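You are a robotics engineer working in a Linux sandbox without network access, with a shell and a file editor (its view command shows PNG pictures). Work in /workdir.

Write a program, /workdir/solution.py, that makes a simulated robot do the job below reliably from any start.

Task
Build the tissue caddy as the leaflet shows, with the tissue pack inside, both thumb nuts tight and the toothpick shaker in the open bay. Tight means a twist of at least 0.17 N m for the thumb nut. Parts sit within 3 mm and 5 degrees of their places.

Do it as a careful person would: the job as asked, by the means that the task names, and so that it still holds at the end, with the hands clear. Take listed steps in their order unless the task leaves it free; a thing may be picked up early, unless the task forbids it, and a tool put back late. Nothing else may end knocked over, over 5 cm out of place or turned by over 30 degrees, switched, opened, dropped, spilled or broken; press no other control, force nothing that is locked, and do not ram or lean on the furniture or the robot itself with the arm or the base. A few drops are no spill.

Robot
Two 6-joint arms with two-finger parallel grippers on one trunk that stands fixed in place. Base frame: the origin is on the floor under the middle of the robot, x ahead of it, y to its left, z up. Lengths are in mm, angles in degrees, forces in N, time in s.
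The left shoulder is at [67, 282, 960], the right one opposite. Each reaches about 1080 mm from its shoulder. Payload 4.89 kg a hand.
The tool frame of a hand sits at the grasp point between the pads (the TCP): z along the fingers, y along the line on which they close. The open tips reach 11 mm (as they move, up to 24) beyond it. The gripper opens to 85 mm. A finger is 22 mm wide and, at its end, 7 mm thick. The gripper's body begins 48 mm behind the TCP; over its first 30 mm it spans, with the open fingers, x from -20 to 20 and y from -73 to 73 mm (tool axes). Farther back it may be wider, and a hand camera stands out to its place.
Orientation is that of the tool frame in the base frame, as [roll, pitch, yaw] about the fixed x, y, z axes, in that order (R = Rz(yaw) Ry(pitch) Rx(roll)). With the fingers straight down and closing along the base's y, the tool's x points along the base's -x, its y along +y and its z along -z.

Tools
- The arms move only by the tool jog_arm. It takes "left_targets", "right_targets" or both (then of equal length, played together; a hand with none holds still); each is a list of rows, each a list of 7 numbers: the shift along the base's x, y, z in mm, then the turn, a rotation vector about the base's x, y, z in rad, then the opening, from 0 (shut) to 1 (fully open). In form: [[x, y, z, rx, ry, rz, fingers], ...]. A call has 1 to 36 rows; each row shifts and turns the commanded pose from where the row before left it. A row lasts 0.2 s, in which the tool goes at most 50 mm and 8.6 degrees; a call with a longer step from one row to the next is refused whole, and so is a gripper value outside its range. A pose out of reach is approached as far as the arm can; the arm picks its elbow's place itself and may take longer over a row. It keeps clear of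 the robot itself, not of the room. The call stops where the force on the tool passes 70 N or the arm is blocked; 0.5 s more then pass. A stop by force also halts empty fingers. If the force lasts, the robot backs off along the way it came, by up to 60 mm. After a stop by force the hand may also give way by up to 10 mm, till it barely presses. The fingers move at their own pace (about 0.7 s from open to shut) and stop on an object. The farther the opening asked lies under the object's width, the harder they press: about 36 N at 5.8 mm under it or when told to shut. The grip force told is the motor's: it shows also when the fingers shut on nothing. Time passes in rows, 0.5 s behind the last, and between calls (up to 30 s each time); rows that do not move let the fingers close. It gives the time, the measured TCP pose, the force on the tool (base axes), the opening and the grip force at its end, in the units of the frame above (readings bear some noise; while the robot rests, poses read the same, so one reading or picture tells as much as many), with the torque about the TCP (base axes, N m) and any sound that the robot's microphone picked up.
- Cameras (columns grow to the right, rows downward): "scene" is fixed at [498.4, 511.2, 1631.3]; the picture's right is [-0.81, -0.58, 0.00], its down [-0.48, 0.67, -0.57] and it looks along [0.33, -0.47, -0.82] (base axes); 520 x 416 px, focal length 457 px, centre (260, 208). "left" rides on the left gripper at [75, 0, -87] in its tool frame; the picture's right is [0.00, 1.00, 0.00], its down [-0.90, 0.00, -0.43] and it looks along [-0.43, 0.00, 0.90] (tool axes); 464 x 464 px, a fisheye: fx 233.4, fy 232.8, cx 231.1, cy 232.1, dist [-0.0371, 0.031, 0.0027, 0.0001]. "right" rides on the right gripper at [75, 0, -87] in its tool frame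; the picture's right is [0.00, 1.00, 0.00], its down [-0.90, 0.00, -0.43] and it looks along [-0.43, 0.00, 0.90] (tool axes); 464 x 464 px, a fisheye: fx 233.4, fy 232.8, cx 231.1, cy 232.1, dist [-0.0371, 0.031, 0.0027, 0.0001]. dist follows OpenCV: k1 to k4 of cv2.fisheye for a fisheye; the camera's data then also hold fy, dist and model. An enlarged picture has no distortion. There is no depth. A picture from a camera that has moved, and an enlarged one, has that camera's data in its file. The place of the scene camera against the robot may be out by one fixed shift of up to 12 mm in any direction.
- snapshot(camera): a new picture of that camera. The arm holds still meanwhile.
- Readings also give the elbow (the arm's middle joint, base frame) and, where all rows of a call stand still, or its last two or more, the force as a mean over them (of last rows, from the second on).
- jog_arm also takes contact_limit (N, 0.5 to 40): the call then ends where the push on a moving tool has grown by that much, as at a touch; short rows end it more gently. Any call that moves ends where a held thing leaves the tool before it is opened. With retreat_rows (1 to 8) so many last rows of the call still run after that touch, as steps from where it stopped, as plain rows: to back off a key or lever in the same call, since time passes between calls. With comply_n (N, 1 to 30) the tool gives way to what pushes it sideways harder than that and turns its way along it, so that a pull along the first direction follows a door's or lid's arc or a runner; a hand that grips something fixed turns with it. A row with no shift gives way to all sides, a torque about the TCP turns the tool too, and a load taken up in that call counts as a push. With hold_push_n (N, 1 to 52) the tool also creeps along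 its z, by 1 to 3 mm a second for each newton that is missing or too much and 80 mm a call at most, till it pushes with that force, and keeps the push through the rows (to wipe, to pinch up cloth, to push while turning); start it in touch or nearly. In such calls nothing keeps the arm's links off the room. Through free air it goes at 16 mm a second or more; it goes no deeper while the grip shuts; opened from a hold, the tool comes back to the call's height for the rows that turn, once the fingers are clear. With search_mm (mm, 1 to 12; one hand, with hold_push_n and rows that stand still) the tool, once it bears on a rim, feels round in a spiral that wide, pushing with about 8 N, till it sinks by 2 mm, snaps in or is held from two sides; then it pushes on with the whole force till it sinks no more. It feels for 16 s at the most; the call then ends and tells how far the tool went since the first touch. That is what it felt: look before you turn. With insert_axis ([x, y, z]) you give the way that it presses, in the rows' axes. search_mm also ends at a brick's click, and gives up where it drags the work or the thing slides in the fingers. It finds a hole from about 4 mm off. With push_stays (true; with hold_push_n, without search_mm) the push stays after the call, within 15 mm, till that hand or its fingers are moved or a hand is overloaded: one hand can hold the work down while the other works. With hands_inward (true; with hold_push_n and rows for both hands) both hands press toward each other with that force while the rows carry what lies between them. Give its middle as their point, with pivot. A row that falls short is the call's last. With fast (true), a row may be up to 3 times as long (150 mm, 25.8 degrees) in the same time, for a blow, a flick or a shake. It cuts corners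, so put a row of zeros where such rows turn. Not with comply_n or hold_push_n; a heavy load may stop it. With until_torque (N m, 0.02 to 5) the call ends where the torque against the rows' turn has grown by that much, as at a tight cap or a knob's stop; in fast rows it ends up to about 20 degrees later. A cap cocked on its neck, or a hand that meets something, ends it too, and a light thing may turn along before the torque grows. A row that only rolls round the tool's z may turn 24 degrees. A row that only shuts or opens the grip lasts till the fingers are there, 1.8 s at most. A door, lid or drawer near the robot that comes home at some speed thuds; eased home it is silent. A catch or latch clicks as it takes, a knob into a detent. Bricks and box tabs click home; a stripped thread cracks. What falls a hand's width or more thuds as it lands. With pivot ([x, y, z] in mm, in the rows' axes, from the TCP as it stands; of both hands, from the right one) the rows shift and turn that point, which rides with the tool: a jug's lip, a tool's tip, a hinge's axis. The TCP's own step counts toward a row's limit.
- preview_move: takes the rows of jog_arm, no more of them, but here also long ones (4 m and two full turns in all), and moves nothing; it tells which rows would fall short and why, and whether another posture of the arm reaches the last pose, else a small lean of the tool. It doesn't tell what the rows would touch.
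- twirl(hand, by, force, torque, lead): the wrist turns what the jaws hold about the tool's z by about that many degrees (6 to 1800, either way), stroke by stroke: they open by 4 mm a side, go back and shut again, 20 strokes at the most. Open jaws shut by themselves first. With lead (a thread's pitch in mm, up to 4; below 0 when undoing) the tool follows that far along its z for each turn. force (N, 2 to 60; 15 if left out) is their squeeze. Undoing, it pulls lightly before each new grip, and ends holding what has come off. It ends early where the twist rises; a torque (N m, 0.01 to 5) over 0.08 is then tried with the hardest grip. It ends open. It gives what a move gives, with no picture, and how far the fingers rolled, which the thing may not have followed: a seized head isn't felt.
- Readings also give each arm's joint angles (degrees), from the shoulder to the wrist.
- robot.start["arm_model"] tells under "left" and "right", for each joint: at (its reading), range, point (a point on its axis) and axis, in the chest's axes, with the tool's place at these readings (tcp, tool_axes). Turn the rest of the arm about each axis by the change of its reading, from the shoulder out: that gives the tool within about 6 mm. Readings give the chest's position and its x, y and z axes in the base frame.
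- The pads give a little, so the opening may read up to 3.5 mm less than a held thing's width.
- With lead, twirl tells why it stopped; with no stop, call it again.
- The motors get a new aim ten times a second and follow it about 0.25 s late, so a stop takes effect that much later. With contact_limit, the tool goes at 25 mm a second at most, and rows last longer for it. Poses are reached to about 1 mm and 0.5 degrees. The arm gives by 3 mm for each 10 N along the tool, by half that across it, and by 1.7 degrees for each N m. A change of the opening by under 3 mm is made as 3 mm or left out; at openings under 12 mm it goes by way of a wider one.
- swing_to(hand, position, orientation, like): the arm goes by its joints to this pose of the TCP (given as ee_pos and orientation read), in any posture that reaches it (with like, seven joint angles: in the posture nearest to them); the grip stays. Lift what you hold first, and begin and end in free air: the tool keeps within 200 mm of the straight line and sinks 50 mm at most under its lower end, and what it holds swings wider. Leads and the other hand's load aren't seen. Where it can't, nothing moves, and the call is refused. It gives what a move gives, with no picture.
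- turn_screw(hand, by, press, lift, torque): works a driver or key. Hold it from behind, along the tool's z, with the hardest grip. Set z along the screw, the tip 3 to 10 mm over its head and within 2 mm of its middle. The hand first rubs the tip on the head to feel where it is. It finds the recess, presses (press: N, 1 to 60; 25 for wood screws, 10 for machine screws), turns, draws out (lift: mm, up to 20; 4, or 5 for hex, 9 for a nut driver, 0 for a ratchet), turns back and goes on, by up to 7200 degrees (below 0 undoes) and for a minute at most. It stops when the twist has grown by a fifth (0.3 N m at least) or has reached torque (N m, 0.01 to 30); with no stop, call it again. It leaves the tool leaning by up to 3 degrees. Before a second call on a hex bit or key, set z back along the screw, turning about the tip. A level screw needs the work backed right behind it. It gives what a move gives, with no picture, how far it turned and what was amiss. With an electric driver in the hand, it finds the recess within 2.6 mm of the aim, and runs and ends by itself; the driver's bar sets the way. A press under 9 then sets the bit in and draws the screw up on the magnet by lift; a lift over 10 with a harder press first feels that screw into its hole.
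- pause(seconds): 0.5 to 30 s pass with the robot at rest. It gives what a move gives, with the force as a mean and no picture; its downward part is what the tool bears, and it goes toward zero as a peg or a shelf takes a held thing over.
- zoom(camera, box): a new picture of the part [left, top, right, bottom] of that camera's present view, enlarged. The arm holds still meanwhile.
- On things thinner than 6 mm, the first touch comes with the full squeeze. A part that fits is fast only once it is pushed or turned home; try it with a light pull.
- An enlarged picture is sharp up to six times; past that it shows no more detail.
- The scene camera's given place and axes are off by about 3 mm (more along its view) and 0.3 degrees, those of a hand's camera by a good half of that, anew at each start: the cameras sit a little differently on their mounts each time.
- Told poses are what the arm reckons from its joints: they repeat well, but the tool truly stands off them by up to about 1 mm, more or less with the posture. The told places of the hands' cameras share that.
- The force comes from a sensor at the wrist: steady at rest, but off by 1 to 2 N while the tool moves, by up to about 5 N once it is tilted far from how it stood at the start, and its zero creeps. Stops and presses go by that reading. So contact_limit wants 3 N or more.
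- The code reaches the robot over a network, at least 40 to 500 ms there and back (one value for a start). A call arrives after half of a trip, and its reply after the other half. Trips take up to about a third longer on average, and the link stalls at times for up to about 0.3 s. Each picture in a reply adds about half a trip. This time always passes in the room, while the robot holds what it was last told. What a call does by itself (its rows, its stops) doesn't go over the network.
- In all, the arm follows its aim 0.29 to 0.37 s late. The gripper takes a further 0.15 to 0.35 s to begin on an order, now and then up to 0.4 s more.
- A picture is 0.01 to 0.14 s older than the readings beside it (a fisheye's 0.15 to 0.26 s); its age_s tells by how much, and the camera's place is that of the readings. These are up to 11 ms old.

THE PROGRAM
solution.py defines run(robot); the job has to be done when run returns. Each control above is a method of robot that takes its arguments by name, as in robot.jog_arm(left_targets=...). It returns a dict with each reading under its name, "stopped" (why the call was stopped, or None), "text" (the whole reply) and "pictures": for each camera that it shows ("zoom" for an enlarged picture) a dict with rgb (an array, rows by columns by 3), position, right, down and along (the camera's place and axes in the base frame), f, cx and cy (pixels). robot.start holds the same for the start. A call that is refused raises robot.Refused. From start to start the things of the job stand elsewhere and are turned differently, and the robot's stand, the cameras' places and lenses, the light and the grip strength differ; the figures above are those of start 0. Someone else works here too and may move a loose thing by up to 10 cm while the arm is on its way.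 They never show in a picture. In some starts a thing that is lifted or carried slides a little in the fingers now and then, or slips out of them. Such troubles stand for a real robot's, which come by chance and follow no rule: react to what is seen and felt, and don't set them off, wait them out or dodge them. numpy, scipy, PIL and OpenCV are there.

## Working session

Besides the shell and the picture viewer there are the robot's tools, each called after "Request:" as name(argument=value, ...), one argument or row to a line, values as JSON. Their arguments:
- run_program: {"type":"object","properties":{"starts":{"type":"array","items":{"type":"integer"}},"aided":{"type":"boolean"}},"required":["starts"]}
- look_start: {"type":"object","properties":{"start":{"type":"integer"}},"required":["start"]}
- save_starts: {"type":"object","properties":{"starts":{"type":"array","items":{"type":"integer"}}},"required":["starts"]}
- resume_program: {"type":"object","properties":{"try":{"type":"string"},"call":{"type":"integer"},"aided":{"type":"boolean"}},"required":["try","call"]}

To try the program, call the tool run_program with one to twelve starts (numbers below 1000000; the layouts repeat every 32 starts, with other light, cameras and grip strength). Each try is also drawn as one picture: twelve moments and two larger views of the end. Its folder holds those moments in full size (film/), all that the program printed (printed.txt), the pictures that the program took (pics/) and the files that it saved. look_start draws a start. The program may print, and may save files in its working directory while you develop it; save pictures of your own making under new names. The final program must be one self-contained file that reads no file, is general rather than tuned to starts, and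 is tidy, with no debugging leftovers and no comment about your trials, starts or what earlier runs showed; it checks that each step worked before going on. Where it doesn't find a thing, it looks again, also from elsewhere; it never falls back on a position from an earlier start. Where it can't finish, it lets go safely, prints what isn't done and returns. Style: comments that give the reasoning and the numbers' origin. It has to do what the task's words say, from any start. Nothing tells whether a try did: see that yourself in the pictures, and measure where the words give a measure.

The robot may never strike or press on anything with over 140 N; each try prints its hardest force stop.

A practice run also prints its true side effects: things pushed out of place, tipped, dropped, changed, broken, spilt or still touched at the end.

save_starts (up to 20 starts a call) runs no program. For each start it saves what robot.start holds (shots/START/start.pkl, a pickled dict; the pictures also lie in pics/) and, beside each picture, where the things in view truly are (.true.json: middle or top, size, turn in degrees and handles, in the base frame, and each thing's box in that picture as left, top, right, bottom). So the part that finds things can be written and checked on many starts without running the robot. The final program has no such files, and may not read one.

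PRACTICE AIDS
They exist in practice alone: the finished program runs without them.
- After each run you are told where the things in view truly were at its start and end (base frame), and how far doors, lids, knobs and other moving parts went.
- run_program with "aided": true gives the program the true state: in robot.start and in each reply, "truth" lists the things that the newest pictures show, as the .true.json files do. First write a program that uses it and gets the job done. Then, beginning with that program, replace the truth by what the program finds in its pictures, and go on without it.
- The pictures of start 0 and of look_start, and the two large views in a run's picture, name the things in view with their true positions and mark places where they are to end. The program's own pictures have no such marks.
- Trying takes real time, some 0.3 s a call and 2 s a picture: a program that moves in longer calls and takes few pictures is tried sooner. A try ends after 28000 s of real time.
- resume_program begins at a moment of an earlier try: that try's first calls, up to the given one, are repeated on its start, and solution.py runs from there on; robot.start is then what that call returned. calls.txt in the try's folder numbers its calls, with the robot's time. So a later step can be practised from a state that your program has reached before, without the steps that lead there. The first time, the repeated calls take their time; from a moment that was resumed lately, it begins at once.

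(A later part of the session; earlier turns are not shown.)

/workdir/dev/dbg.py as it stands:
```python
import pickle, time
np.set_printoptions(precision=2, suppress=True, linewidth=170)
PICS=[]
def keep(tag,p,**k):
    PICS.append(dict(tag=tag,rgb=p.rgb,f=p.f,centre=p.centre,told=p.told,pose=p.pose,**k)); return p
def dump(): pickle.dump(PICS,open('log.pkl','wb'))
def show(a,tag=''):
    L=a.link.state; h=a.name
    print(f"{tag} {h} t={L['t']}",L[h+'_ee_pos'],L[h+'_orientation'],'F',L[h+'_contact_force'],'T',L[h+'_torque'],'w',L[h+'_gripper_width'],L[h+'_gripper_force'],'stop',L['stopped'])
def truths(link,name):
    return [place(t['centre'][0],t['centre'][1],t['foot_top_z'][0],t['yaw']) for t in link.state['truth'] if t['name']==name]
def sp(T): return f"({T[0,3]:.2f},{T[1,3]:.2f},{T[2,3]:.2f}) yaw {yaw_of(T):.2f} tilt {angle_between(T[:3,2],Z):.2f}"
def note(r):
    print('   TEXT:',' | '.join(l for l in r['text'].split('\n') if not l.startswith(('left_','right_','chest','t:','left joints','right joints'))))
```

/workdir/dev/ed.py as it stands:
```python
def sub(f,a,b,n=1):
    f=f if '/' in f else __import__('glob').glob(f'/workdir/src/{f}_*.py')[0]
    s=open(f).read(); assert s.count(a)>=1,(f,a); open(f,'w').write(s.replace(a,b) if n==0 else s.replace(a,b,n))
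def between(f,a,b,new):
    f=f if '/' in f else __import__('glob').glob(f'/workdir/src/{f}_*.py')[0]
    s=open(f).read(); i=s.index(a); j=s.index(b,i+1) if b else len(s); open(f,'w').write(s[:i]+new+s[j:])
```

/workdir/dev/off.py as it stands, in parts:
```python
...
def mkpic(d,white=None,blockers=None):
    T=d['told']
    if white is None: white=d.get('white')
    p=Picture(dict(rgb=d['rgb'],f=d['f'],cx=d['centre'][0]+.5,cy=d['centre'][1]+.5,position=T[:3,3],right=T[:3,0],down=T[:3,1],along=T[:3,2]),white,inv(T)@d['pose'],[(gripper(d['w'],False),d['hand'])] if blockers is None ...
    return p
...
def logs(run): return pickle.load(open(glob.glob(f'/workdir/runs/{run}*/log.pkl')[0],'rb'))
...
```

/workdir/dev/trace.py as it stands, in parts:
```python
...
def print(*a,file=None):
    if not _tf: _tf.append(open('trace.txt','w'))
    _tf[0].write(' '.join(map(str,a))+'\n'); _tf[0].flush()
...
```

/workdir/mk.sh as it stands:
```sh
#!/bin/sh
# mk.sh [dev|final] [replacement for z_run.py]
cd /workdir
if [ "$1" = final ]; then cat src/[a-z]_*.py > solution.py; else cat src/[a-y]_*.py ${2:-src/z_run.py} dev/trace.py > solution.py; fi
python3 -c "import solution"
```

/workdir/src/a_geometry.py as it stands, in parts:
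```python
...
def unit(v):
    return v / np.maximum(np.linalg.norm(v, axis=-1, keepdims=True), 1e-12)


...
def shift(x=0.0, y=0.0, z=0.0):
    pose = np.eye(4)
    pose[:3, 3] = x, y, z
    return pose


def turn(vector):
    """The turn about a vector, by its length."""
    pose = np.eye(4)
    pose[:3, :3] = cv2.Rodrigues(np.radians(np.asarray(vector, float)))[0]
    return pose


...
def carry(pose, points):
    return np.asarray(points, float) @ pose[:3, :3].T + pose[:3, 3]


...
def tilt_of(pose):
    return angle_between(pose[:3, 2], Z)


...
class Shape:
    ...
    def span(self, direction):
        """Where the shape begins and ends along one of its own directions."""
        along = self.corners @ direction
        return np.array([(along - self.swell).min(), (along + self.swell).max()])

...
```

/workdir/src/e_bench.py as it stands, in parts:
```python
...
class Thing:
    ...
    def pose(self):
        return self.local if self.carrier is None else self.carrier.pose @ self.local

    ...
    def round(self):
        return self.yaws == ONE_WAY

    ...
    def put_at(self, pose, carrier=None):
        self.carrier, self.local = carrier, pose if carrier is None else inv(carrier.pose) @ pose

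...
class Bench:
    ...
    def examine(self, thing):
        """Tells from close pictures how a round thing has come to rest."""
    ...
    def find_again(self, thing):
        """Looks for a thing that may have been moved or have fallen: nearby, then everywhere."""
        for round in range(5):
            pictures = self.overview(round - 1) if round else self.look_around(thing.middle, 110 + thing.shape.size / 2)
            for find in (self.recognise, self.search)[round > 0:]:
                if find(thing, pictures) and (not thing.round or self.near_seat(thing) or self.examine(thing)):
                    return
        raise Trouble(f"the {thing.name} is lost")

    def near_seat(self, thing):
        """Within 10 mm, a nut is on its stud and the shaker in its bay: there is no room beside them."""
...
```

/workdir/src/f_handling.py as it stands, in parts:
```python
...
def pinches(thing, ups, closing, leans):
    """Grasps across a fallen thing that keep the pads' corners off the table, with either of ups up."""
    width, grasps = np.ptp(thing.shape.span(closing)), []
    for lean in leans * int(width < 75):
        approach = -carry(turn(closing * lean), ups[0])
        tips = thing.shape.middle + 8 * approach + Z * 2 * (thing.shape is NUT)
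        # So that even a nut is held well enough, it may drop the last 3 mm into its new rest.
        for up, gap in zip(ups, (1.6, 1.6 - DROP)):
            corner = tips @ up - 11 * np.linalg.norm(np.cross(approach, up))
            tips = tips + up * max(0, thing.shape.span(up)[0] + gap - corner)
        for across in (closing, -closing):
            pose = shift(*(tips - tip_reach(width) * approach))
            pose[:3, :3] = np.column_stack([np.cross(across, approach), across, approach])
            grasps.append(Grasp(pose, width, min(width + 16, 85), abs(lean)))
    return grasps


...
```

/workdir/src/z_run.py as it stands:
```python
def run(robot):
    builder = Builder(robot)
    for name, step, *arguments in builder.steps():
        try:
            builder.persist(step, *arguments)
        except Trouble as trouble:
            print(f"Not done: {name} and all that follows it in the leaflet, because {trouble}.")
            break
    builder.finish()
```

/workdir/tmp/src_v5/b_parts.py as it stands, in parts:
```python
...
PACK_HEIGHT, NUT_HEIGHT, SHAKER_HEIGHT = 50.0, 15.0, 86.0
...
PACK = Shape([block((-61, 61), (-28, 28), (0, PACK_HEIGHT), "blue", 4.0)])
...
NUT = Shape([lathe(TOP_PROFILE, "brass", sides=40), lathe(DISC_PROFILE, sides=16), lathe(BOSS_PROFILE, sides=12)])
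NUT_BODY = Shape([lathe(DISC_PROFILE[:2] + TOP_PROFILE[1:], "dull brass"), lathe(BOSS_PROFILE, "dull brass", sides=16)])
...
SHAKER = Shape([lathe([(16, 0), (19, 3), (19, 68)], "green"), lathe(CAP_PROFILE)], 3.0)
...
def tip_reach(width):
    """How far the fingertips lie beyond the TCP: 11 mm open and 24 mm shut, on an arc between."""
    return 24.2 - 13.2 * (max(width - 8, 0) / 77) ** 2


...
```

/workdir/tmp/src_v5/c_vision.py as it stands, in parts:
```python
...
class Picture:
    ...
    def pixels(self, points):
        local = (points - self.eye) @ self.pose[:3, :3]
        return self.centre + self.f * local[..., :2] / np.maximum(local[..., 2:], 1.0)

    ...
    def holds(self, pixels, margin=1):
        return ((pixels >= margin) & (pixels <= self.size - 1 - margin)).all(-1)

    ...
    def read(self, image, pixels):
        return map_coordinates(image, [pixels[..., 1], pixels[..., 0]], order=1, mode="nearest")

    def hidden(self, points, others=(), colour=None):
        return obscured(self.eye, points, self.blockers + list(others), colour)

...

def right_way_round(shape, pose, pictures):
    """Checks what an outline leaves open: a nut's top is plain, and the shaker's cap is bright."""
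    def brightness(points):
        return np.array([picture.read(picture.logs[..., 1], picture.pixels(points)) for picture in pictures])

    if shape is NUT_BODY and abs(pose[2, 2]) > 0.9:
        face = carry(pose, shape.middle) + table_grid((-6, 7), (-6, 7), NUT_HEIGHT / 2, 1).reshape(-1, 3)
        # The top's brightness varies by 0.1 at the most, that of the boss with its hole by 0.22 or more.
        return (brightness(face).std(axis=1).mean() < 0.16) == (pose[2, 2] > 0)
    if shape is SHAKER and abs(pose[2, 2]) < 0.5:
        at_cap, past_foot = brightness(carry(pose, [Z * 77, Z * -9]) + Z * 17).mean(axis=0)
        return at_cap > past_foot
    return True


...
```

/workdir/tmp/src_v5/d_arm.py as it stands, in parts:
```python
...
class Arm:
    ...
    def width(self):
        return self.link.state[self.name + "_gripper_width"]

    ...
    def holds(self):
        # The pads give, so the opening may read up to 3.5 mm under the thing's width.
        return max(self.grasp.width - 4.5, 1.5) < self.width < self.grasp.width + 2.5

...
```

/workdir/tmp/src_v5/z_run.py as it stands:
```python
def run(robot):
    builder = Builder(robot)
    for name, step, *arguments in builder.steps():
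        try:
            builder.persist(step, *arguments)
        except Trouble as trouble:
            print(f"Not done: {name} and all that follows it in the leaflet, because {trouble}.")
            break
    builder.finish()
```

View /workdir/tmp/a.png

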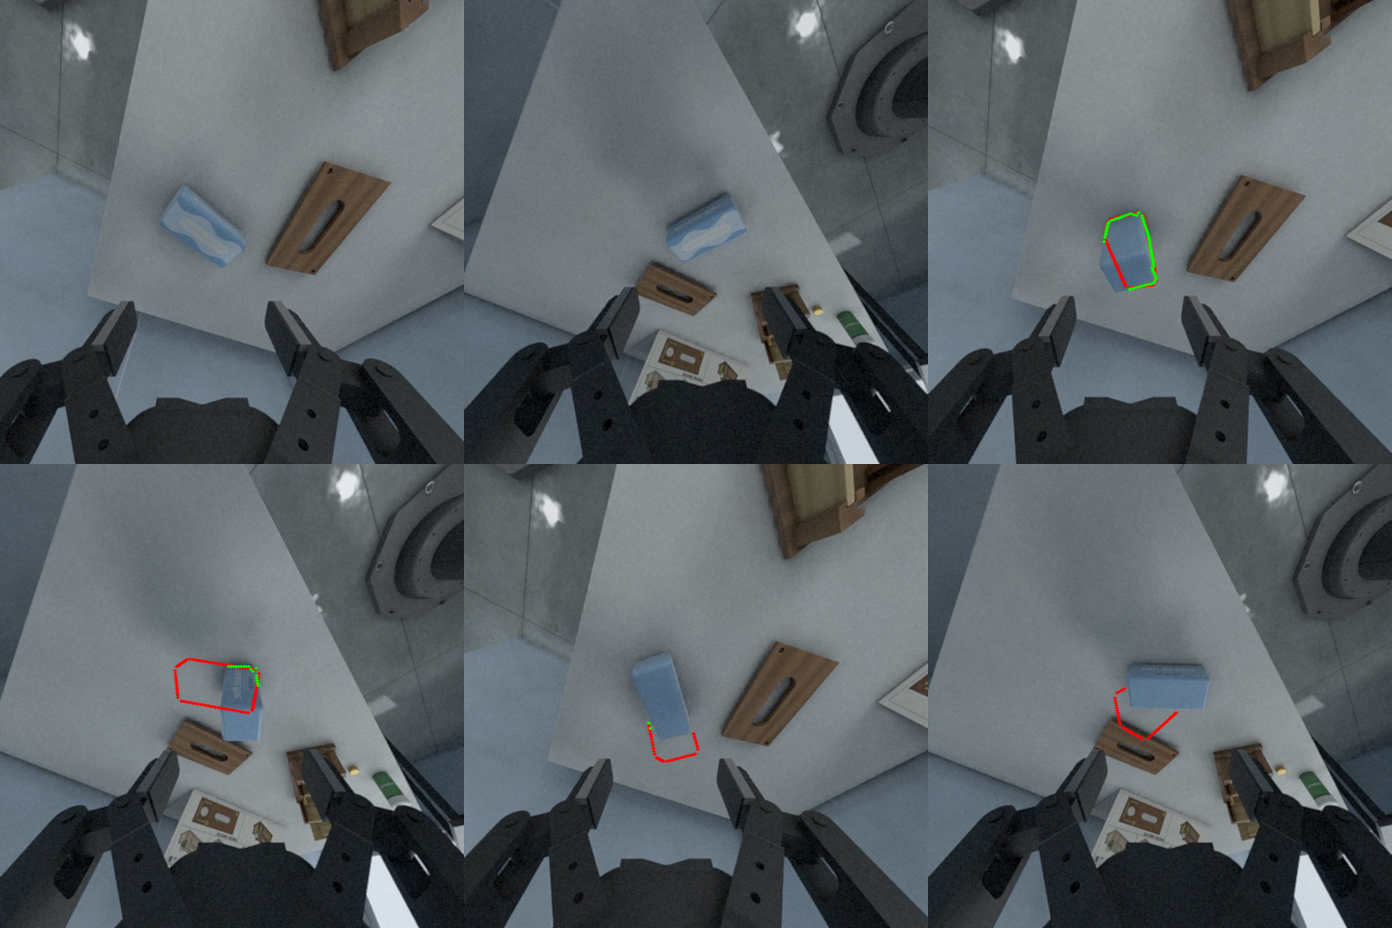

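```bash
cd /workdir && grep -B12 -A1 "doesn't go home" runs/030_start100/trace.txt runs/030_start110/trace.txt -h | cut -c1-175; grep -A14 "doesn't go home" runs/030_start110/trace.txt | cut -c1-175| tail -7; cat dev/off.py | head -30
```

```text
   grasp short panel   14.0   left [853.23 103.22 808.7 ] (-4.2523101088137345, array([ 0.,  0., -0.])) goal (695.67,-101.23,756.00) yaw -84.23 tilt 0.00
      best pine78 p[75] 0.91 n84 d [ 0.28  0.06  0.27  0.03 -0.01 -0.05]
  [268 579s] opening -2.0 left [853.8, 102.7, 808.7] [179.9, -0.2, 175.6] F [0.0, -1.1, 0.6] T [0.17, 0.0, 0.0] w 4.8 41.1
      best pine78 p[76] 0.67 n44 d [-0.46 -0.66  0.    0.   -0.   -0.38]
      best pine78 p[78, 77] 0.74 n86 d [-0.66  0.07 -1.26  0.    0.23 -0.  ]
      fit walnut273 p[78, 77] 0.81 n199 d [ 0.16  0.58 -0.08  0.09  0.03 -0.  ] [ 0.21 -1.2  -2.73  0.01 -0.03 -0.11]
      fit pine78 p[78, 77] 0.99 n116 d [-0.92  0.02  0.47  0.    0.08  0.01] 
   in hand [-0.21 -0.18 60.71 -0.02 -0.23  0.01] frame (728.10,-22.09,740.00) yaw -84.23 tilt 0.00
   [276 594s] settled [ 0.3   0.12  0.51 -0.02 -0.13 -0.12]
  [277 601s] lower left 32.0 -> 32.5 left [696.2, -100.4, 870.7] [-180.0, -0.1, 95.9] F [-0.1, -0.3, 0.2] T [0.05, 0.0, 0.0] w 4.8 41.0
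    [278 605s] jog_arm >> stopped in row 17 (left hand): TOUCH
  [278 605s] lower left 61.5 -> 41.7 left [696.4, -100.8, 829.0] [-180.0, -0.1, 95.9] F [0.0, -0.5, 1.6] T [0.1, -0.02, -0.03] w 4.8 41.4
trying again: the short panel doesn't go home
[278 605s] recover 
--
[382 744s] stand_up lid
   grasp lid   46.0   right [ 927.62 -268.24  777.62] (-75.81926157035667, array([-9.7 , -2.45,  0.  ])) goal (874.62,7.20,818.00) yaw -112.62 tilt 0.00
      best walnut194 p[104] 0.92 n232 d [ 0.83 -1.22  0.16  0.02  0.02 -0.49]
  [387 756s] opening 29.0 right [928.8, -269.5, 778.6] [180.0, 9.8, 103.5] F [1.0, -0.8, 1.6] T [0.05, 0.15, -0.01] w 36.0 18.5
      best walnut194 p[105] 0.86 n173 d [-0.42 -0.16  0.07  0.    0.    0.02]
      best walnut194 p[107, 106] 0.62 n193 d [-1.39  0.93 -0.41 -0.34  0.28 -0.02]
      fit walnut273 p[107, 106] 0.82 n148 d [-0.82  0.43  0.29 -0.01  0.04  0.18] [ 1.43 -0.22 -1.78 -0.    0.01  0.  ]
      fit walnut194 p[107, 106] 0.67 n211 d [-2.23  0.82 -6.17 -0.23  0.08 -0.18] 
   in hand [ -0.71 -31.81  27.02  -0.19   9.86  -0.21] frame (862.30,-20.06,740.00) yaw -112.44 tilt 0.00
   [395 775s] settled [-0.14 -0.01  0.12 -0.18 -0.04 -0.03]
    [396 779s] jog_arm >> stopped in row 19 (right hand): TOUCH
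  [396 779s] lower right 32.0 -> 19.2 right [842.8, 14.8, 850.2] [-179.9, 9.9, -112.5] F [-0.1, 0.1, 0.5] T [-0.02, -0.12, 0.04] w 36.0 18.2
trying again: the lid doesn't go home
[396 779s] recover 
      fit walnut273 p[111, 110] 0.83 n143 d [-1.17  2.43  0.29 -0.02  0.04  0.1 ] [ 1.22  0.16 -1.    0.   -0.    0.04]
      fit walnut194 p[111, 110] 0.67 n232 d [-0.72 -1.22 -9.07 -2.13  0.01  0.64] 
   in hand [  1.07 -32.04  31.16  -2.34   9.83   0.24] frame (862.23,-20.70,740.00) yaw -112.49 tilt 0.00
   [411 814s] settled [-0.08 -0.4   0.22  0.11  0.12 -0.04]
    [412 820s] jog_arm >> stopped in row 24 (right hand): TOUCH
  [412 820s] lower right 32.0 -> 24.9 right [842.1, 15.9, 847.4] [-177.6, 9.8, -112.0] F [0.3, 0.1, 0.4] T [0.03, 0.03, 0.05] w 36.0 17.9
  [413 821s] opening 46.0 right [842.1, 15.9, 847.5] [-177.5, 9.8, -112.0] F [0.5, -0.2, 0.3] T [0.03, 0.07, 0.06] w 46.1 0.1
import glob,pickle,time,sys
for f in sorted(glob.glob('/workdir/src/[a-y]_*.py')): exec(compile(open(f).read(),f,'exec'))
exec(open('/workdir/dev/dbg.py').read())
from PIL import Image
def mkpic(d,white=None,blockers=None):
    T=d['told']
    if white is None: white=d.get('white')
    p=Picture(dict(rgb=d['rgb'],f=d['f'],cx=d['centre'][0]+.5,cy=d['centre'][1]+.5,position=T[:3,3],right=T[:3,0],down=T[:3,1],along=T[:3,2]),white,inv(T)@d['pose'],[(gripper(d['w'],False),d['hand'])] if blockers is None else blockers)
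    return p
def draw(p,items,scale=2,gam=.7):
    im=cv2.resize((255*(p.rgb/255.)**gam).astype(np.uint8),None,fx=scale,fy=scale,interpolation=cv2.INTER_CUBIC)
    def pt(q,c): cv2.circle(im,tuple(int(round(v*8)) for v in (q+.5)*scale-.5),8,c,-1,cv2.LINE_AA,3)
    for it in items:
        shape,pose=it[:2]; others=it[2] if len(it)>2 else ()
        for q in p.outline(shape,pose,others,3)[1]: pt(q,(255,0,0))
        for q in p.match_edges(shape,pose,others,2)[1]: pt(q,(0,255,0))
    return im
def wire(p,im,shape,pose,scale=2,c=(255,255,0)):
    for pc in shape.pieces:
        W=carry(pose,pc.edge_samples(3)[:,0]); W=W[(W-p.eye)@p.pose[:3,2]>10]
        for q in p.pixels(W):
            if abs(q).max()<3000: cv2.circle(im,tuple(int(v) for v in (q+.5)*scale),1,c,-1)
def save(ims,cols=2,name='/workdir/tmp/a.png'):
    h=max(i.shape[0] for i in ims); w=max(i.shape[1] for i in ims); rows=(len(ims)+cols-1)//cols
    M=np.zeros((h*rows,w*cols,3),np.uint8)
    for k,i in enumerate(ims): M[k//cols*h:k//cols*h+i.shape[0],k%cols*w:k%cols*w+i.shape[1]]=i if i.ndim==3 else i[...,None]
    Image.fromarray(M).save(name)

def logs(run): return pickle.load(open(glob.glob(f'/workdir/runs/{run}*/log.pkl')[0],'rb'))
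SHAPES={'frame':FRAME,'rack':RACK,'lid':LID,'tissue pack':PACK,'shaker':SHAKER,'thumb nut':NUT,'leaflet':LEAFLET,"lid's stand":LID_STAND,**{k+' panel':v for k,v in PANELS.items()}}
```

```bash
cd /workdir && cat > tmp/t.py <<'EOF'
exec(open('/workdir/dev/off.py').read())
for run in ('030_start110','030_start98','030_start100','030_start101','029_start77','029_start79','025_start64','025_start69'):
    L=logs(run); out=[]
    for k,d in enumerate(L):
        tr=[t for t in d['truth'] or [] if t['name']=='tissue pack']
        P=[p for n,p in d['things'] if n=='tissue pack']
        if not tr or not P or np.linalg.norm(carry(P[0],PACK.middle)-tr[0]['centre'])>5 or tr[0]['centre'][2]>770 or d['w']<70: continue
        if abs(P[0][2,2])<.9: continue
        p=mkpic(d); pts=carry(P[0],[(x,0,25+25*np.sign(P[0][2,2])) for x in range(-30,31,10)])
        if not p.holds(p.pixels(pts)).all() or p.hidden(pts).any(): continue
        out.append(f"{tr[0].get('tilt',0):.0f}:{np.median(p.read(p.logs[...,2]-p.logs[...,0],p.pixels(pts))):.2f}")
    print(run,' '.join(out[::2]))
EOF
python3 tmp/t.py
```

```text
030_start110 0:0.02 0:-0.01 0:0.02 0:-0.01
030_start98 0:-0.01 0:0.03
030_start100 0:0.02
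030_start101 0:-0.01 0:0.02
029_start77 0:0.02 0:-0.00 0:0.00 0:-0.01
029_start79 0:0.01 0:-0.02
025_start64 0:-0.02
025_start69 0:0.01
```

```bash
cd /workdir && cat > tmp/e.py <<'EOF'
import sys; sys.path.insert(0,'/workdir/dev')
from ed import *
between('c','def right_way_round','    if shape is NUT_BODY','''def right_way_round(shape, pose, pictures):
    """Checks what an outline leaves open: which end of a nut, the shaker or the pack is its top."""
    def brightness(points, channel=1):
        return np.array([picture.read(picture.logs[..., channel], picture.pixels(points)) for picture in pictures])

    if shape is PACK:  # its top has a white band, and its underside is 0.4 more blue than red
        votes = 0
        for side in (-1, 1):
            band = carry(pose, [(x, 0, PACK_HEIGHT * (side > 0)) for x in range(-30, 31, 10)])
            facing = np.array([side * pose[:3, 2] @ unit(picture.eye - band[3]) for picture in pictures])
            blue = np.median(brightness(band, 2) - brightness(band, 0), axis=1)
            votes += side * np.maximum(facing - 0.15, 0) @ np.sign(0.17 - blue)
        return votes >= 0
''')
sub('c','''        at_cap, past_foot =''','''        at_cap, past_foot =''')
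sub('c','''    if shape is SHAKER and abs(pose[2, 2]) < 0.5:
''','''    if shape is SHAKER and abs(pose[2, 2]) < 0.5:  # its white cap is brighter than the shadow at its foot
''')
sub('e','''self.examine(thing)):
                    return
''','''self.examine(thing)):
                    if thing is self.pack and not right_way_round(PACK, thing.pose, pictures):
                        thing.put_at(thing.pose @ shift(z=PACK_HEIGHT) @ turn(X * 180))
                    return
''')
sub('f','''        tips = thing.shape.middle + 8 * approach + Z * 2 * (thing.shape is NUT)
''','''        # The tips go a little past the middle, or as far as leaves 10 mm before the gripper's body.
        depth = min(8, thing.shape.span(approach)[0] - thing.shape.middle @ approach + tip_reach(width) + 38)
        tips = thing.shape.middle + depth * approach + Z * 2 * (thing.shape is NUT)
''')
EOF
python3 tmp/e.py; cat > tmp/t.py <<'EOF'
exec(open('/workdir/dev/off.py').read())
for run,ks in (('030_start110',(53,54)),('030_start110',(58,59)),('030_start110',(61,62)),('030_start110',(64,65))):
    L=logs(run); P=[p for n,p in L[ks[1]+1]['things'] if n=='tissue pack'][0]; pics=[mkpic(L[k]) for k in ks]
    print(ks,tilt_of(P),right_way_round(PACK,P,pics),right_way_round(PACK,P@shift(z=50)@turn(X*180),pics),[np.median(p.read(p.logs[...,2]-p.logs[...,0],p.pixels(carry(P,[(x,0,z) for x in range(-30,31,10)])))).round(2) for p in pics for z in (0,50)])
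EOF
python3 tmp/t.py; awk '/INJECTED drop/{f=1} f' runs/030_start98/trace.txt | cut -c1-160 | sed -n 24,40p
```

```text
(53, 54) 180.0 False True [np.float32(0.02), np.float32(0.22), np.float32(-0.01), np.float32(0.55)]
(58, 59) 180.0 False True [np.float32(0.02), np.float32(0.13), np.float32(-0.02), np.float32(0.48)]
(61, 62) 90.00000000000264 False True [np.float32(0.47), np.float32(0.38), np.float32(0.46), np.float32(0.43)]
(64, 65) 0.0 False True [np.float32(0.49), np.float32(0.47), np.float32(0.42), np.float32(0.43)]
   found (846.97,3.76,756.66) yaw -95.71 tilt 1.02
[165 360s] fit tissue pack 
[165 360s] stand_up tissue pack
   tipping right (-12.630334905098756, array([ -8.07, -36.01,   0.  ])) to (685.15,-260.08,804.00) yaw -9.85 tilt 90.00
      best blue131 p[52] 0.79 n79 d [ 3.21 -1.13 -1.67  0.01  0.   -0.  ]
  [171 374s] opening 43.0 right [686.9, -235.0, 778.0] [179.5, 37.2, 166.9] F [0.1, -0.6, 1.2] T [0.1, 0.16, 0.1] w 53.3 22.7
  [172 376s] opening 66.0 right [686.9, -235.0, 778.0] [179.5, 37.2, 166.9] F [0.4, -0.7, 0.0] T [0.07, 0.08, 0.08] w 66.8 0.0
   tipping right (-12.631481044975814, array([ -8.07, -36.01,   0.  ])) to (688.36,-261.20,804.00) yaw 170.43 tilt 90.00
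      best blue131 p[53] 0.86 n86 d [-0.03 -0.18 -1.7   0.01  0.   -0.1 ]
  [178 386s] opening 43.0 right [686.9, -235.5, 777.6] [-179.9, 37.0, 167.6] F [0.5, -0.1, 0.9] T [0.05, 0.08, 0.02] w 53.6 23.6
  [179 387s] opening 66.0 right [686.8, -235.4, 777.6] [-179.9, 37.0, 167.6] F [-0.1, -0.3, 0.0] T [0.04, 0.0, 0.04] w 66.0 0.1
   tipping right (-12.732209175076846, array([ -8.13, -35.99,   0.  ])) to (688.33,-261.39,804.00) yaw 140.20 tilt 90.00
      best blue131 p[54] 0.92 n92 d [ 0.1  -0.39 -1.72  0.01  0.    0.06]
  [185 397s] opening 43.0 right [687.1, -235.6, 778.5] [179.9, 36.7, 166.9] F [-0.4, -0.1, -0.2] T [0.03, -0.06, 0.03] w 52.5 21.3
  [186 399s] opening 66.0 right [687.1, -235.6, 778.5] [179.9, 36.7, 166.9] F [-0.6, -0.2, -0.5] T [0.03, -0.09, 0.06] w 66.8 0.1
   tipping right (-12.675017448585427, array([ -8.1, -36. ,   0. ])) to (688.43,-261.77,804.00) yaw -35.79 tilt 90.00
      best blue131 p[55] 0.83 n83 d [ 0.02  0.12 -1.63  0.01 -0.01 -0.16]
```

```bash
cd /workdir && cat > tmp/e.py <<'EOF'
import sys; sys.path.insert(0,'/workdir/dev')
from ed import *
sub('d','''        # The pads give, so the opening may read up to 3.5 mm under the thing's width.
        return max(self.grasp.width - 4.5, 1.5) < self.width < self.grasp.width + 2.5''','''        # The pads give, so the opening may read up to 3.5 mm under the thing's width. The pack bulges.
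        return max(self.grasp.width - 4.5, 1.5) < self.width < 1.05 * self.grasp.width + 2''')
EOF
python3 tmp/e.py; ./mk.sh dev
```

```text
(no output)
```

Request:
run_program(
  starts=[128,129,130,131,132,133,134,135,136,137,138,141],
  aided=true,
)

```text
start 128: the program ran to its end; ended at 1466 s after 489 calls; force stops 0; side effects: none; picture: runs/031_start128/film.png
truly, at the start (base frame, mm): caddy frame middle [848.0, 42.0, 787.0], turned -98.0 degrees; cross panel middle [905.0, 253.0, 779.0], turned 13.0 degrees; cross panel middle [884.0, 346.0, 779.0], turned 13.0 degrees; cross panel middle [870.0, 409.0, 779.0], turned 13.0 degrees; long panel middle [863.0, 440.0, 779.0], turned 13.0 degrees; long panel middle [891.0, 315.0, 779.0], turned 13.0 degrees; short panel middle [898.0, 284.0, 779.0], turned 13.0 degrees; short panel middle [877.0, 378.0, 779.0], turned 13.0 degrees; tissue pack middle [686.0, -110.0, 765.0], turned -141.0 degrees; slotted lid middle [875.0, -266.0, 756.0], turned -62.0 degrees; toothpick shaker middle [1000.0, 28.0, 783.0], turned 18.0 degrees; thumb nut middle [711.0, 244.0, 747.0], turned -73.0 degrees; thumb nut middle [946.0, -32.0, 747.0], turned -94.0 degrees; panel stand middle [884.0, 346.0, 753.0], turned -77.0 degrees
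truly, at the end (base frame, mm): caddy frame middle [772.0, 62.0, 787.0], turned -66.0 degrees; cross panel middle [791.0, 21.0, 787.0], turned 24.0 degrees; cross panel middle [731.0, 158.0, 787.0], turned 24.0 degrees; cross panel middle [814.0, -34.0, 787.0], turned 24.0 degrees; long panel middle [724.0, 73.0, 787.0], turned -66.0 degrees; long panel middle [796.0, 106.0, 787.0], turned -66.0 degrees; short panel middle [766.0, -23.0, 787.0], turned -66.0 degrees; short panel middle [838.0, 10.0, 787.0], turned -66.0 degrees; tissue pack middle [758.0, 89.0, 781.0], turned -66.0 degrees; slotted lid middle [759.0, 89.0, 822.0], turned -66.0 degrees; toothpick shaker middle [802.0, -6.0, 799.0], turned 53.0 degrees; thumb nut middle [693.0, 142.0, 833.0], turned 32.0 degrees; thumb nut middle [827.0, 37.0, 833.0], turned 89.0 degrees; panel stand middle [884.0, 347.0, 753.0], turned -77.0 degrees

start 129: the program ran to its end; ended at 1247 s after 420 calls; force stops 0; side effects: none; picture: runs/031_start129/film.png
truly, at the start (base frame, mm): caddy frame middle [879.0, -28.0, 787.0], turned -86.0 degrees; cross panel middle [871.0, 187.0, 779.0], turned -24.0 degrees; cross panel middle [910.0, 275.0, 779.0], turned -24.0 degrees; cross panel middle [936.0, 333.0, 779.0], turned -24.0 degrees; long panel middle [949.0, 362.0, 779.0], turned -24.0 degrees; long panel middle [897.0, 246.0, 779.0], turned -24.0 degrees; short panel middle [884.0, 216.0, 779.0], turned -24.0 degrees; short panel middle [923.0, 304.0, 779.0], turned -24.0 degrees; tissue pack middle [787.0, -246.0, 765.0], turned -93.0 degrees; slotted lid middle [933.0, -326.0, 756.0], turned -58.0 degrees; toothpick shaker middle [751.0, -19.0, 783.0], turned 64.0 degrees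; thumb nut middle [689.0, 90.0, 747.0], turned -146.0 degrees; thumb nut middle [985.0, 17.0, 747.0], turned 95.0 degrees; lid rest middle [933.0, -326.0, 746.0], turned -58.0 degrees; panel stand middle [910.0, 275.0, 753.0], turned -114.0 degrees
truly, at the end (base frame, mm): caddy frame middle [770.0, -2.0, 787.0], turned -109.0 degrees; cross panel middle [756.0, -44.0, 787.0], turned -19.0 degrees; cross panel middle [805.0, 97.0, 787.0], turned -19.0 degrees; cross panel middle [736.0, -101.0, 787.0], turned -19.0 degrees; long panel middle [818.0, 14.0, 787.0], turned 71.0 degrees; long panel middle [742.0, 39.0, 787.0], turned 71.0 degrees; short panel middle [708.0, -60.0, 787.0], turned -109.0 degrees; short panel middle [784.0, -85.0, 787.0], turned -109.0 degrees; tissue pack middle [781.0, 26.0, 781.0], turned -109.0 degrees; slotted lid middle [780.0, 27.0, 822.0], turned 71.0 degrees; toothpick shaker middle [747.0, -73.0, 799.0], turned 128.0 degrees; thumb nut middle [766.0, 110.0, 833.0], turned -15.0 degrees; thumb nut middle [793.0, -57.0, 833.0], turned -155.0 degrees

start 130: the program ran to its end; ended at 1524 s after 484 calls; force stops 0; side effects: none; picture: runs/031_start130/film.png
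truly, at the start (base frame, mm): caddy frame middle [840.0, -125.0, 787.0], turned 2.0 degrees; cross panel middle [866.0, 124.0, 779.0], turned 5.0 degrees; cross panel middle [857.0, 219.0, 779.0], turned 5.0 degrees; cross panel middle [851.0, 283.0, 779.0], turned 5.0 degrees; long panel middle [848.0, 315.0, 779.0], turned 5.0 degrees; long panel middle [860.0, 187.0, 779.0], turned 5.0 degrees; short panel middle [863.0, 156.0, 779.0], turned 5.0 degrees; short panel middle [854.0, 251.0, 779.0], turned 5.0 degrees; tissue pack middle [717.0, -331.0, 765.0], turned 147.0 degrees; slotted lid middle [850.0, -369.0, 756.0], turned -90.0 degrees; toothpick shaker middle [669.0, 266.0, 783.0], turned 66.0 degrees; thumb nut middle [685.0, -93.0, 747.0], turned 150.0 degrees; thumb nut middle [679.0, -149.0, 747.0], turned -26.0 degrees; panel stand middle [857.0, 219.0, 753.0], turned -85.0 degrees; lid rest middle [850.0, -369.0, 746.0], turned -90.0 degrees
truly, at the end (base frame, mm): caddy frame middle [742.0, 6.0, 787.0], turned 3.0 degrees; cross panel middle [637.0, 2.0, 787.0], turned -87.0 degrees; cross panel middle [787.0, 9.0, 787.0], turned -87.0 degrees; cross panel middle [847.0, 11.0, 787.0], turned -87.0 degrees; long panel middle [714.0, -35.0, 787.0], turned 3.0 degrees; long panel middle [710.0, 45.0, 787.0], turned 3.0 degrees; short panel middle [819.0, -30.0, 787.0], turned 3.0 degrees; short panel middle [815.0, 50.0, 787.0], turned 3.0 degrees; tissue pack middle [711.0, 2.0, 781.0], turned -177.0 degrees; slotted lid middle [712.0, 5.0, 822.0], turned 3.0 degrees; toothpick shaker middle [817.0, 11.0, 799.0], turned 61.0 degrees; thumb nut middle [785.0, 48.0, 833.0], turned 16.0 degrees; thumb nut middle [639.0, -39.0, 833.0], turned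 -92.0 degrees; lid rest middle [850.0, -369.0, 746.0], turned -90.0 degrees

start 131: the program ran to its end; ended at 1045 s after 373 calls; force stops 0; side effects: none; picture: runs/031_start131/film.png
truly, at the start (base frame, mm): caddy frame middle [861.0, -48.0, 787.0], turned -90.0 degrees; cross panel middle [889.0, 132.0, 779.0], turned -16.0 degrees; cross panel middle [914.0, 225.0, 779.0], turned -16.0 degrees; cross panel middle [932.0, 286.0, 779.0], turned -16.0 degrees; long panel middle [940.0, 317.0, 779.0], turned -16.0 degrees; long panel middle [906.0, 194.0, 779.0], turned -16.0 degrees; short panel middle [897.0, 163.0, 779.0], turned -16.0 degrees; short panel middle [923.0, 256.0, 779.0], turned -16.0 degrees; tissue pack middle [734.0, -257.0, 765.0], turned -127.0 degrees; slotted lid middle [895.0, -273.0, 756.0], turned -88.0 degrees; toothpick shaker middle [698.0, 126.0, 783.0], turned 93.0 degrees; thumb nut middle [742.0, -52.0, 747.0], turned 128.0 degrees; thumb nut middle [750.0, -156.0, 747.0], turned 8.0 degrees; lid rest middle [895.0, -273.0, 746.0], turned -88.0 degrees; black tray middle [215.0, 830.0, 755.0], turned 0.0 degrees
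truly, at the end (base frame, mm): caddy frame middle [752.0, 54.0, 787.0], turned -43.0 degrees; cross panel middle [676.0, 126.0, 787.0], turned 47.0 degrees; cross panel middle [830.0, -16.0, 787.0], turned 47.0 degrees; long panel middle [703.0, 45.0, 787.0], turned -43.0 degrees; long panel middle [757.0, 104.0, 787.0], turned -43.0 degrees; short panel middle [781.0, -26.0, 787.0], turned -43.0 degrees; short panel middle [835.0, 33.0, 787.0], turned -43.0 degrees; tissue pack middle [728.0, 74.0, 781.0], turned 137.0 degrees; slotted lid middle [730.0, 75.0, 822.0], turned -43.0 degrees; toothpick shaker middle [808.0, 3.0, 799.0], turned 40.0 degrees; thumb nut middle [812.0, 53.0, 833.0], turned -123.0 degrees; thumb nut middle [648.0, 96.0, 833.0], turned 162.0 degrees

start 132: the program ran to its end; ended at 1128 s after 415 calls; force stops 0; side effects: none; picture: runs/031_start132/film.png
truly, at the start (base frame, mm): caddy frame middle [910.0, -130.0, 787.0], turned -125.0 degrees; cross panel middle [852.0, 71.0, 779.0], turned -4.0 degrees; cross panel middle [859.0, 167.0, 779.0], turned -4.0 degrees; cross panel middle [864.0, 231.0, 779.0], turned -4.0 degrees; long panel middle [866.0, 263.0, 779.0], turned -4.0 degrees; long panel middle [856.0, 135.0, 779.0], turned -4.0 degrees; short panel middle [854.0, 103.0, 779.0], turned -4.0 degrees; short panel middle [861.0, 199.0, 779.0], turned -4.0 degrees; tissue pack middle [758.0, -360.0, 765.0], turned -21.0 degrees; slotted lid middle [960.0, -388.0, 756.0], turned -61.0 degrees; toothpick shaker middle [706.0, -65.0, 783.0], turned 128.0 degrees; thumb nut middle [704.0, -194.0, 747.0], turned -124.0 degrees; thumb nut middle [1000.0, 29.0, 747.0], turned -177.0 degrees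; panel stand middle [859.0, 167.0, 753.0], turned -94.0 degrees
truly, at the end (base frame, mm): caddy frame middle [734.0, -24.0, 787.0], turned -83.0 degrees; cross panel middle [738.0, -69.0, 787.0], turned 7.0 degrees; cross panel middle [722.0, 80.0, 787.0], turned 7.0 degrees; cross panel middle [746.0, -128.0, 787.0], turned 7.0 degrees; long panel middle [691.0, 1.0, 787.0], turned -83.0 degrees; long panel middle [770.0, 10.0, 787.0], turned -83.0 degrees; short panel middle [703.0, -103.0, 787.0], turned -83.0 degrees; short panel middle [782.0, -94.0, 787.0], turned -83.0 degrees; tissue pack middle [729.0, 5.0, 781.0], turned 96.0 degrees; slotted lid middle [730.0, 6.0, 822.0], turned 96.0 degrees; toothpick shaker middle [743.0, -99.0, 799.0], turned 84.0 degrees; thumb nut middle [682.0, 76.0, 833.0], turned -20.0 degrees; thumb nut middle [779.0, -64.0, 833.0], turned -48.0 degrees

start 133: the program ran to its end; ended at 1017 s after 358 calls; force stops 0; side effects: none; picture: runs/031_start133/film.png
truly, at the start (base frame, mm): caddy frame middle [811.0, -102.0, 787.0], turned -175.0 degrees; cross panel middle [802.0, 86.0, 779.0], turned 9.0 degrees; cross panel middle [787.0, 181.0, 779.0], turned 9.0 degrees; cross panel middle [777.0, 244.0, 779.0], turned 9.0 degrees; long panel middle [772.0, 276.0, 779.0], turned 9.0 degrees; long panel middle [792.0, 149.0, 779.0], turned 9.0 degrees; short panel middle [797.0, 118.0, 779.0], turned 9.0 degrees; short panel middle [782.0, 212.0, 779.0], turned 9.0 degrees; tissue pack middle [733.0, -321.0, 765.0], turned -42.0 degrees; slotted lid middle [892.0, -280.0, 756.0], turned -89.0 degrees; toothpick shaker middle [953.0, 264.0, 783.0], turned 91.0 degrees; thumb nut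 middle [794.0, 17.0, 747.0], turned 115.0 degrees; thumb nut middle [650.0, -208.0, 747.0], turned -87.0 degrees; panel stand middle [787.0, 181.0, 753.0], turned -81.0 degrees; lid rest middle [892.0, -280.0, 746.0], turned -89.0 degrees
truly, at the end (base frame, mm): caddy frame middle [699.0, -44.0, 787.0], turned 114.0 degrees; cross panel middle [680.0, -4.0, 787.0], turned 24.0 degrees; cross panel middle [743.0, -140.0, 787.0], turned 24.0 degrees; cross panel middle [655.0, 51.0, 787.0], turned 24.0 degrees; long panel middle [748.0, -55.0, 787.0], turned -65.0 degrees; long panel middle [675.0, -89.0, 787.0], turned -66.0 degrees; short panel middle [631.0, 6.0, 787.0], turned -65.0 degrees; short panel middle [704.0, 40.0, 787.0], turned -66.0 degrees; tissue pack middle [710.0, -72.0, 781.0], turned -65.0 degrees; slotted lid middle [711.0, -72.0, 822.0], turned -65.0 degrees; toothpick shaker middle [669.0, 23.0, 799.0], turned -9.0 degrees; thumb nut middle [644.0, -20.0, 833.0], turned 144.0 degrees; thumb nut middle [779.0, -123.0, 833.0], turned 49.0 degrees; panel stand middle [787.0, 180.0, 753.0], turned -81.0 degrees

start 134: the program ran to its end; ended at 1153 s after 444 calls; force stops 0; side effects: none; picture: runs/031_start134/film.png
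truly, at the start (base frame, mm): caddy frame middle [880.0, -64.0, 787.0], turned -91.0 degrees; cross panel middle [907.0, 143.0, 779.0], turned -2.0 degrees; cross panel middle [911.0, 239.0, 779.0], turned -2.0 degrees; cross panel middle [913.0, 303.0, 779.0], turned -2.0 degrees; long panel middle [914.0, 335.0, 779.0], turned -2.0 degrees; long panel middle [910.0, 207.0, 779.0], turned -2.0 degrees; short panel middle [909.0, 175.0, 779.0], turned -2.0 degrees; short panel middle [912.0, 271.0, 779.0], turned -2.0 degrees; tissue pack middle [736.0, -49.0, 765.0], turned 58.0 degrees; slotted lid middle [881.0, -355.0, 756.0], turned -120.0 degrees; toothpick shaker middle [653.0, -205.0, 783.0], turned 18.0 degrees; thumb nut middle [671.0, 125.0, 747.0], turned -155.0 degrees; thumb nut middle [983.0, -195.0, 747.0], turned 70.0 degrees; panel stand middle [911.0, 239.0, 753.0], turned -92.0 degrees; lid rest middle [881.0, -355.0, 746.0], turned -120.0 degrees
truly, at the end (base frame, mm): caddy frame middle [774.0, -16.0, 787.0], turned -113.0 degrees; cross panel middle [757.0, -58.0, 787.0], turned -23.0 degrees; cross panel middle [816.0, 79.0, 787.0], turned -23.0 degrees; cross panel middle [733.0, -113.0, 787.0], turned -23.0 degrees; long panel middle [749.0, 26.0, 787.0], turned 67.0 degrees; long panel middle [822.0, -6.0, 787.0], turned 67.0 degrees; short panel middle [707.0, -70.0, 787.0], turned -113.0 degrees; short panel middle [781.0, -101.0, 787.0], turned -113.0 degrees; tissue pack middle [787.0, 8.0, 781.0], turned 67.0 degrees; slotted lid middle [786.0, 12.0, 822.0], turned -113.0 degrees; toothpick shaker middle [745.0, -85.0, 799.0], turned 90.0 degrees; thumb nut middle [793.0, -74.0, 833.0], turned -36.0 degrees; thumb nut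 middle [779.0, 96.0, 833.0], turned -149.0 degrees; lid rest middle [881.0, -355.0, 746.0], turned -120.0 degrees

start 135: the program ran to its end; ended at 1217 s after 418 calls; force stops 0; side effects: none; picture: runs/031_start135/film.png
truly, at the start (base frame, mm): caddy frame middle [895.0, -79.0, 787.0], turned 104.0 degrees; cross panel middle [768.0, 145.0, 779.0], turned 0.0 degrees; cross panel middle [767.0, 241.0, 779.0], turned 0.0 degrees; cross panel middle [767.0, 305.0, 779.0], turned 0.0 degrees; long panel middle [767.0, 337.0, 779.0], turned 0.0 degrees; long panel middle [768.0, 209.0, 779.0], turned 0.0 degrees; short panel middle [768.0, 177.0, 779.0], turned 0.0 degrees; short panel middle [767.0, 273.0, 779.0], turned 0.0 degrees; tissue pack middle [762.0, -304.0, 765.0], turned 74.0 degrees; slotted lid middle [913.0, -355.0, 756.0], turned -107.0 degrees; toothpick shaker middle [723.0, -81.0, 783.0], turned 10.0 degrees; thumb nut middle [872.0, 132.0, 747.0], turned 151.0 degrees; thumb nut middle [667.0, -47.0, 747.0], turned -78.0 degrees; panel stand middle [767.0, 241.0, 753.0], turned -90.0 degrees
truly, at the end (base frame, mm): caddy frame middle [772.0, -23.0, 787.0], turned 87.0 degrees; cross panel middle [775.0, 22.0, 787.0], turned -3.0 degrees; cross panel middle [768.0, -128.0, 787.0], turned -3.0 degrees; cross panel middle [777.0, 82.0, 787.0], turned -3.0 degrees; long panel middle [811.0, -54.0, 787.0], turned -93.0 degrees; long panel middle [731.0, -50.0, 787.0], turned -93.0 degrees; short panel middle [816.0, 50.0, 787.0], turned -93.0 degrees; short panel middle [736.0, 54.0, 787.0], turned -93.0 degrees; tissue pack middle [771.0, -53.0, 781.0], turned 88.0 degrees; slotted lid middle [771.0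, -52.0, 822.0], turned -92.0 degrees; toothpick shaker middle [776.0, 53.0, 799.0], turned 137.0 degrees; thumb nut middle [734.0, 24.0, 833.0], turned -121.0 degrees; thumb nut middle [807.0, -129.0, 833.0], turned 10.0 degrees; panel stand middle [767.0, 241.0, 753.0], turned -90.0 degrees

start 136: the program ran to its end; ended at 1384 s after 426 calls; force stops 0; side effects: none; picture: runs/031_start136/film.png
truly, at the start (base frame, mm): caddy frame middle [978.0, -121.0, 787.0], turned -98.0 degrees; cross panel middle [736.0, 73.0, 779.0], turned -10.0 degrees; cross panel middle [751.0, 168.0, 779.0], turned -10.0 degrees; cross panel middle [762.0, 231.0, 779.0], turned -10.0 degrees; long panel middle [767.0, 263.0, 779.0], turned -10.0 degrees; long panel middle [746.0, 136.0, 779.0], turned -10.0 degrees; short panel middle [741.0, 105.0, 779.0], turned -10.0 degrees; short panel middle [757.0, 199.0, 779.0], turned -10.0 degrees; tissue pack middle [816.0, -324.0, 765.0], turned -71.0 degrees; slotted lid middle [951.0, -363.0, 756.0], turned -102.0 degrees; toothpick shaker middle [791.0, -64.0, 783.0], turned 62.0 degrees; thumb nut middle [856.0, 100.0, 747.0], turned -171.0 degrees; thumb nut middle [755.0, -426.0, 747.0], turned -66.0 degrees; panel stand middle [751.0, 168.0, 753.0], turned -100.0 degrees; lid rest middle [951.0, -363.0, 746.0], turned -102.0 degrees
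truly, at the end (base frame, mm): caddy frame middle [717.0, -82.0, 787.0], turned -89.0 degrees; cross panel middle [718.0, -127.0, 787.0], turned 1.0 degrees; cross panel middle [716.0, 23.0, 787.0], turned 1.0 degrees; cross panel middle [719.0, -187.0, 787.0], turned 1.0 degrees; long panel middle [677.0, -52.0, 787.0], turned -89.0 degrees; long panel middle [757.0, -52.0, 787.0], turned -89.0 degrees; short panel middle [678.0, -157.0, 787.0], turned -89.0 degrees; short panel middle [758.0, -156.0, 787.0], turned -89.0 degrees; tissue pack middle [718.0, -52.0, 781.0], turned 91.0 degrees; slotted lid middle [717.0, -52.0, 822.0], turned -89.0 degrees; toothpick shaker middle [719.0, -157.0, 799.0], turned 165.0 degrees; thumb nut middle [758.0, -126.0, 833.0], turned -71.0 degrees; thumb nut middle [676.0, 23.0, 833.0], turned -63.0 degrees; panel stand middle [751.0, 168.0, 753.0], turned -100.0 degrees

start 137: the program ran to its end; ended at 386 s after 164 calls; force stops 0; side effects: none; picture: runs/031_start137/film.png
truly, at the start (base frame, mm): caddy frame middle [874.0, -11.0, 787.0], turned 107.0 degrees; cross panel middle [908.0, 174.0, 779.0], turned 30.0 degrees; cross panel middle [860.0, 257.0, 779.0], turned 30.0 degrees; cross panel middle [828.0, 312.0, 779.0], turned 30.0 degrees; long panel middle [812.0, 340.0, 779.0], turned 30.0 degrees; long panel middle [876.0, 229.0, 779.0], turned 30.0 degrees; short panel middle [892.0, 202.0, 779.0], turned 30.0 degrees; short panel middle [844.0, 285.0, 779.0], turned 30.0 degrees; tissue pack middle [780.0, -272.0, 765.0], turned -38.0 degrees; slotted lid middle [929.0, -296.0, 756.0], turned -85.0 degrees; toothpick shaker middle [649.0, 101.0, 783.0], turned -107.0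 degrees; thumb nut middle [619.0, 32.0, 747.0], turned 92.0 degrees; thumb nut middle [720.0, 84.0, 747.0], turned -68.0 degrees; panel stand middle [860.0, 257.0, 753.0], turned -60.0 degrees; lid rest middle [929.0, -296.0, 746.0], turned -85.0 degrees
truly, at the end (base frame, mm): caddy frame middle [774.0, -30.0, 787.0], turned 60.0 degrees; cross panel middle [908.0, 174.0, 779.0], turned 30.0 degrees; cross panel middle [860.0, 257.0, 779.0], turned 30.0 degrees; cross panel middle [828.0, 312.0, 779.0], turned 30.0 degrees; long panel middle [812.0, 340.0, 779.0], turned 30.0 degrees; long panel middle [876.0, 229.0, 779.0], turned 30.0 degrees; short panel middle [892.0, 202.0, 779.0], turned 30.0 degrees; short panel middle [844.0, 285.0, 779.0], turned 30.0 degrees; tissue pack middle [780.0, -272.0, 765.0], turned -38.0 degrees; slotted lid middle [929.0, -296.0, 756.0], turned -85.0 degrees; toothpick shaker middle [649.0, 101.0, 783.0], turned -107.0 degrees; thumb nut middle [619.0, 32.0, 747.0], turned 92.0 degrees; thumb nut middle [720.0, 84.0, 747.0], turned -68.0 degrees; panel stand middle [860.0, 257.0, 753.0], turned -60.0 degrees

start 138: the program ran to its end; ended at 1061 s after 372 calls; force stops 0; side effects: none; picture: runs/031_start138/film.png
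truly, at the start (base frame, mm): caddy frame middle [915.0, -84.0, 787.0], turned 93.0 degrees; cross panel middle [889.0, 128.0, 779.0], turned -13.0 degrees; cross panel middle [911.0, 221.0, 779.0], turned -13.0 degrees; cross panel middle [925.0, 284.0, 779.0], turned -13.0 degrees; long panel middle [932.0, 315.0, 779.0], turned -13.0 degrees; long panel middle [904.0, 190.0, 779.0], turned -13.0 degrees; short panel middle [896.0, 159.0, 779.0], turned -13.0 degrees; short panel middle [918.0, 253.0, 779.0], turned -13.0 degrees; tissue pack middle [660.0, -306.0, 765.0], turned -74.0 degrees; slotted lid middle [920.0, -365.0, 756.0], turned -83.0 degrees; toothpick shaker middle [764.0, -126.0, 783.0], turned -97.0 degrees; thumb nut middle [664.0, 222.0, 747.0], turned 1.0 degrees; thumb nut middle [641.0, -156.0, 747.0], turned -104.0 degrees; panel stand middle [911.0, 221.0, 753.0], turned -103.0 degrees
truly, at the end (base frame, mm): caddy frame middle [765.0, 64.0, 787.0], turned 109.0 degrees; cross panel middle [730.0, 163.0, 787.0], turned 19.0 degrees; cross panel middle [799.0, -36.0, 787.0], turned 19.0 degrees; cross panel middle [750.0, 106.0, 787.0], turned 19.0 degrees; long panel middle [813.0, 48.0, 787.0], turned -71.0 degrees; long panel middle [737.0, 22.0, 787.0], turned -71.0 degrees; short panel middle [778.0, 148.0, 787.0], turned -71.0 degrees; short panel middle [703.0, 121.0, 787.0], turned -71.0 degrees; tissue pack middle [774.0, 35.0, 781.0], turned 110.0 degrees; slotted lid middle [774.0, 35.0, 822.0], turned 109.0 degrees; toothpick shaker middle [740.0, 135.0, 799.0], turned 13.0 degrees; thumb nut middle [837.0, -22.0, 833.0], turned 111.0 degrees; thumb nut middle [712.0, 93.0, 833.0], turned 26.0 degrees

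start 141: the program ran to its end; ended at 1185 s after 387 calls; force stops 0; side effects: none; picture: runs/031_start141/film.png
truly, at the start (base frame, mm): caddy frame middle [794.0, -21.0, 787.0], turned 169.0 degrees; cross panel middle [869.0, 140.0, 779.0], turned 31.0 degrees; cross panel middle [820.0, 222.0, 779.0], turned 31.0 degrees; cross panel middle [787.0, 277.0, 779.0], turned 31.0 degrees; long panel middle [771.0, 305.0, 779.0], turned 31.0 degrees; long panel middle [836.0, 195.0, 779.0], turned 31.0 degrees; short panel middle [852.0, 167.0, 779.0], turned 31.0 degrees; short panel middle [803.0, 250.0, 779.0], turned 31.0 degrees; tissue pack middle [775.0, -208.0, 765.0], turned 88.0 degrees; slotted lid middle [948.0, -342.0, 756.0], turned -74.0 degrees; toothpick shaker middle [984.0, 42.0, 783.0], turned -151.0 degrees; thumb nut middle [924.0, -153.0, 747.0], turned 160.0 degrees; thumb nut middle [669.0, -287.0, 747.0], turned 169.0 degrees; panel stand middle [820.0, 222.0, 753.0], turned -59.0 degrees
truly, at the end (base frame, mm): caddy frame middle [744.0, -33.0, 787.0], turned -154.0 degrees; cross panel middle [704.0, -54.0, 787.0], turned -64.0 degrees; cross panel middle [839.0, 12.0, 787.0], turned -64.0 degrees; cross panel middle [650.0, -79.0, 787.0], turned -64.0 degrees; long panel middle [789.0, -57.0, 787.0], turned 26.0 degrees; long panel middle [754.0, 15.0, 787.0], turned 26.0 degrees; short panel middle [660.0, -30.0, 787.0], turned 26.0 degrees; short panel middle [694.0, -102.0, 787.0], turned 26.0 degrees; tissue pack middle [770.0, -20.0, 781.0], turned 26.0 degrees; slotted lid middle [771.0, -20.0, 822.0], turned 25.0 degrees; toothpick shaker middle [677.0, -65.0, 799.0], turned -87.0 degrees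; thumb nut middle [721.0, -89.0, 833.0], turned -92.0 degrees; thumb nut middle [822.0, 48.0, 833.0], turned -51.0 degrees; panel stand middle [820.0, 222.0, 753.0], turned -59.0 degrees
```

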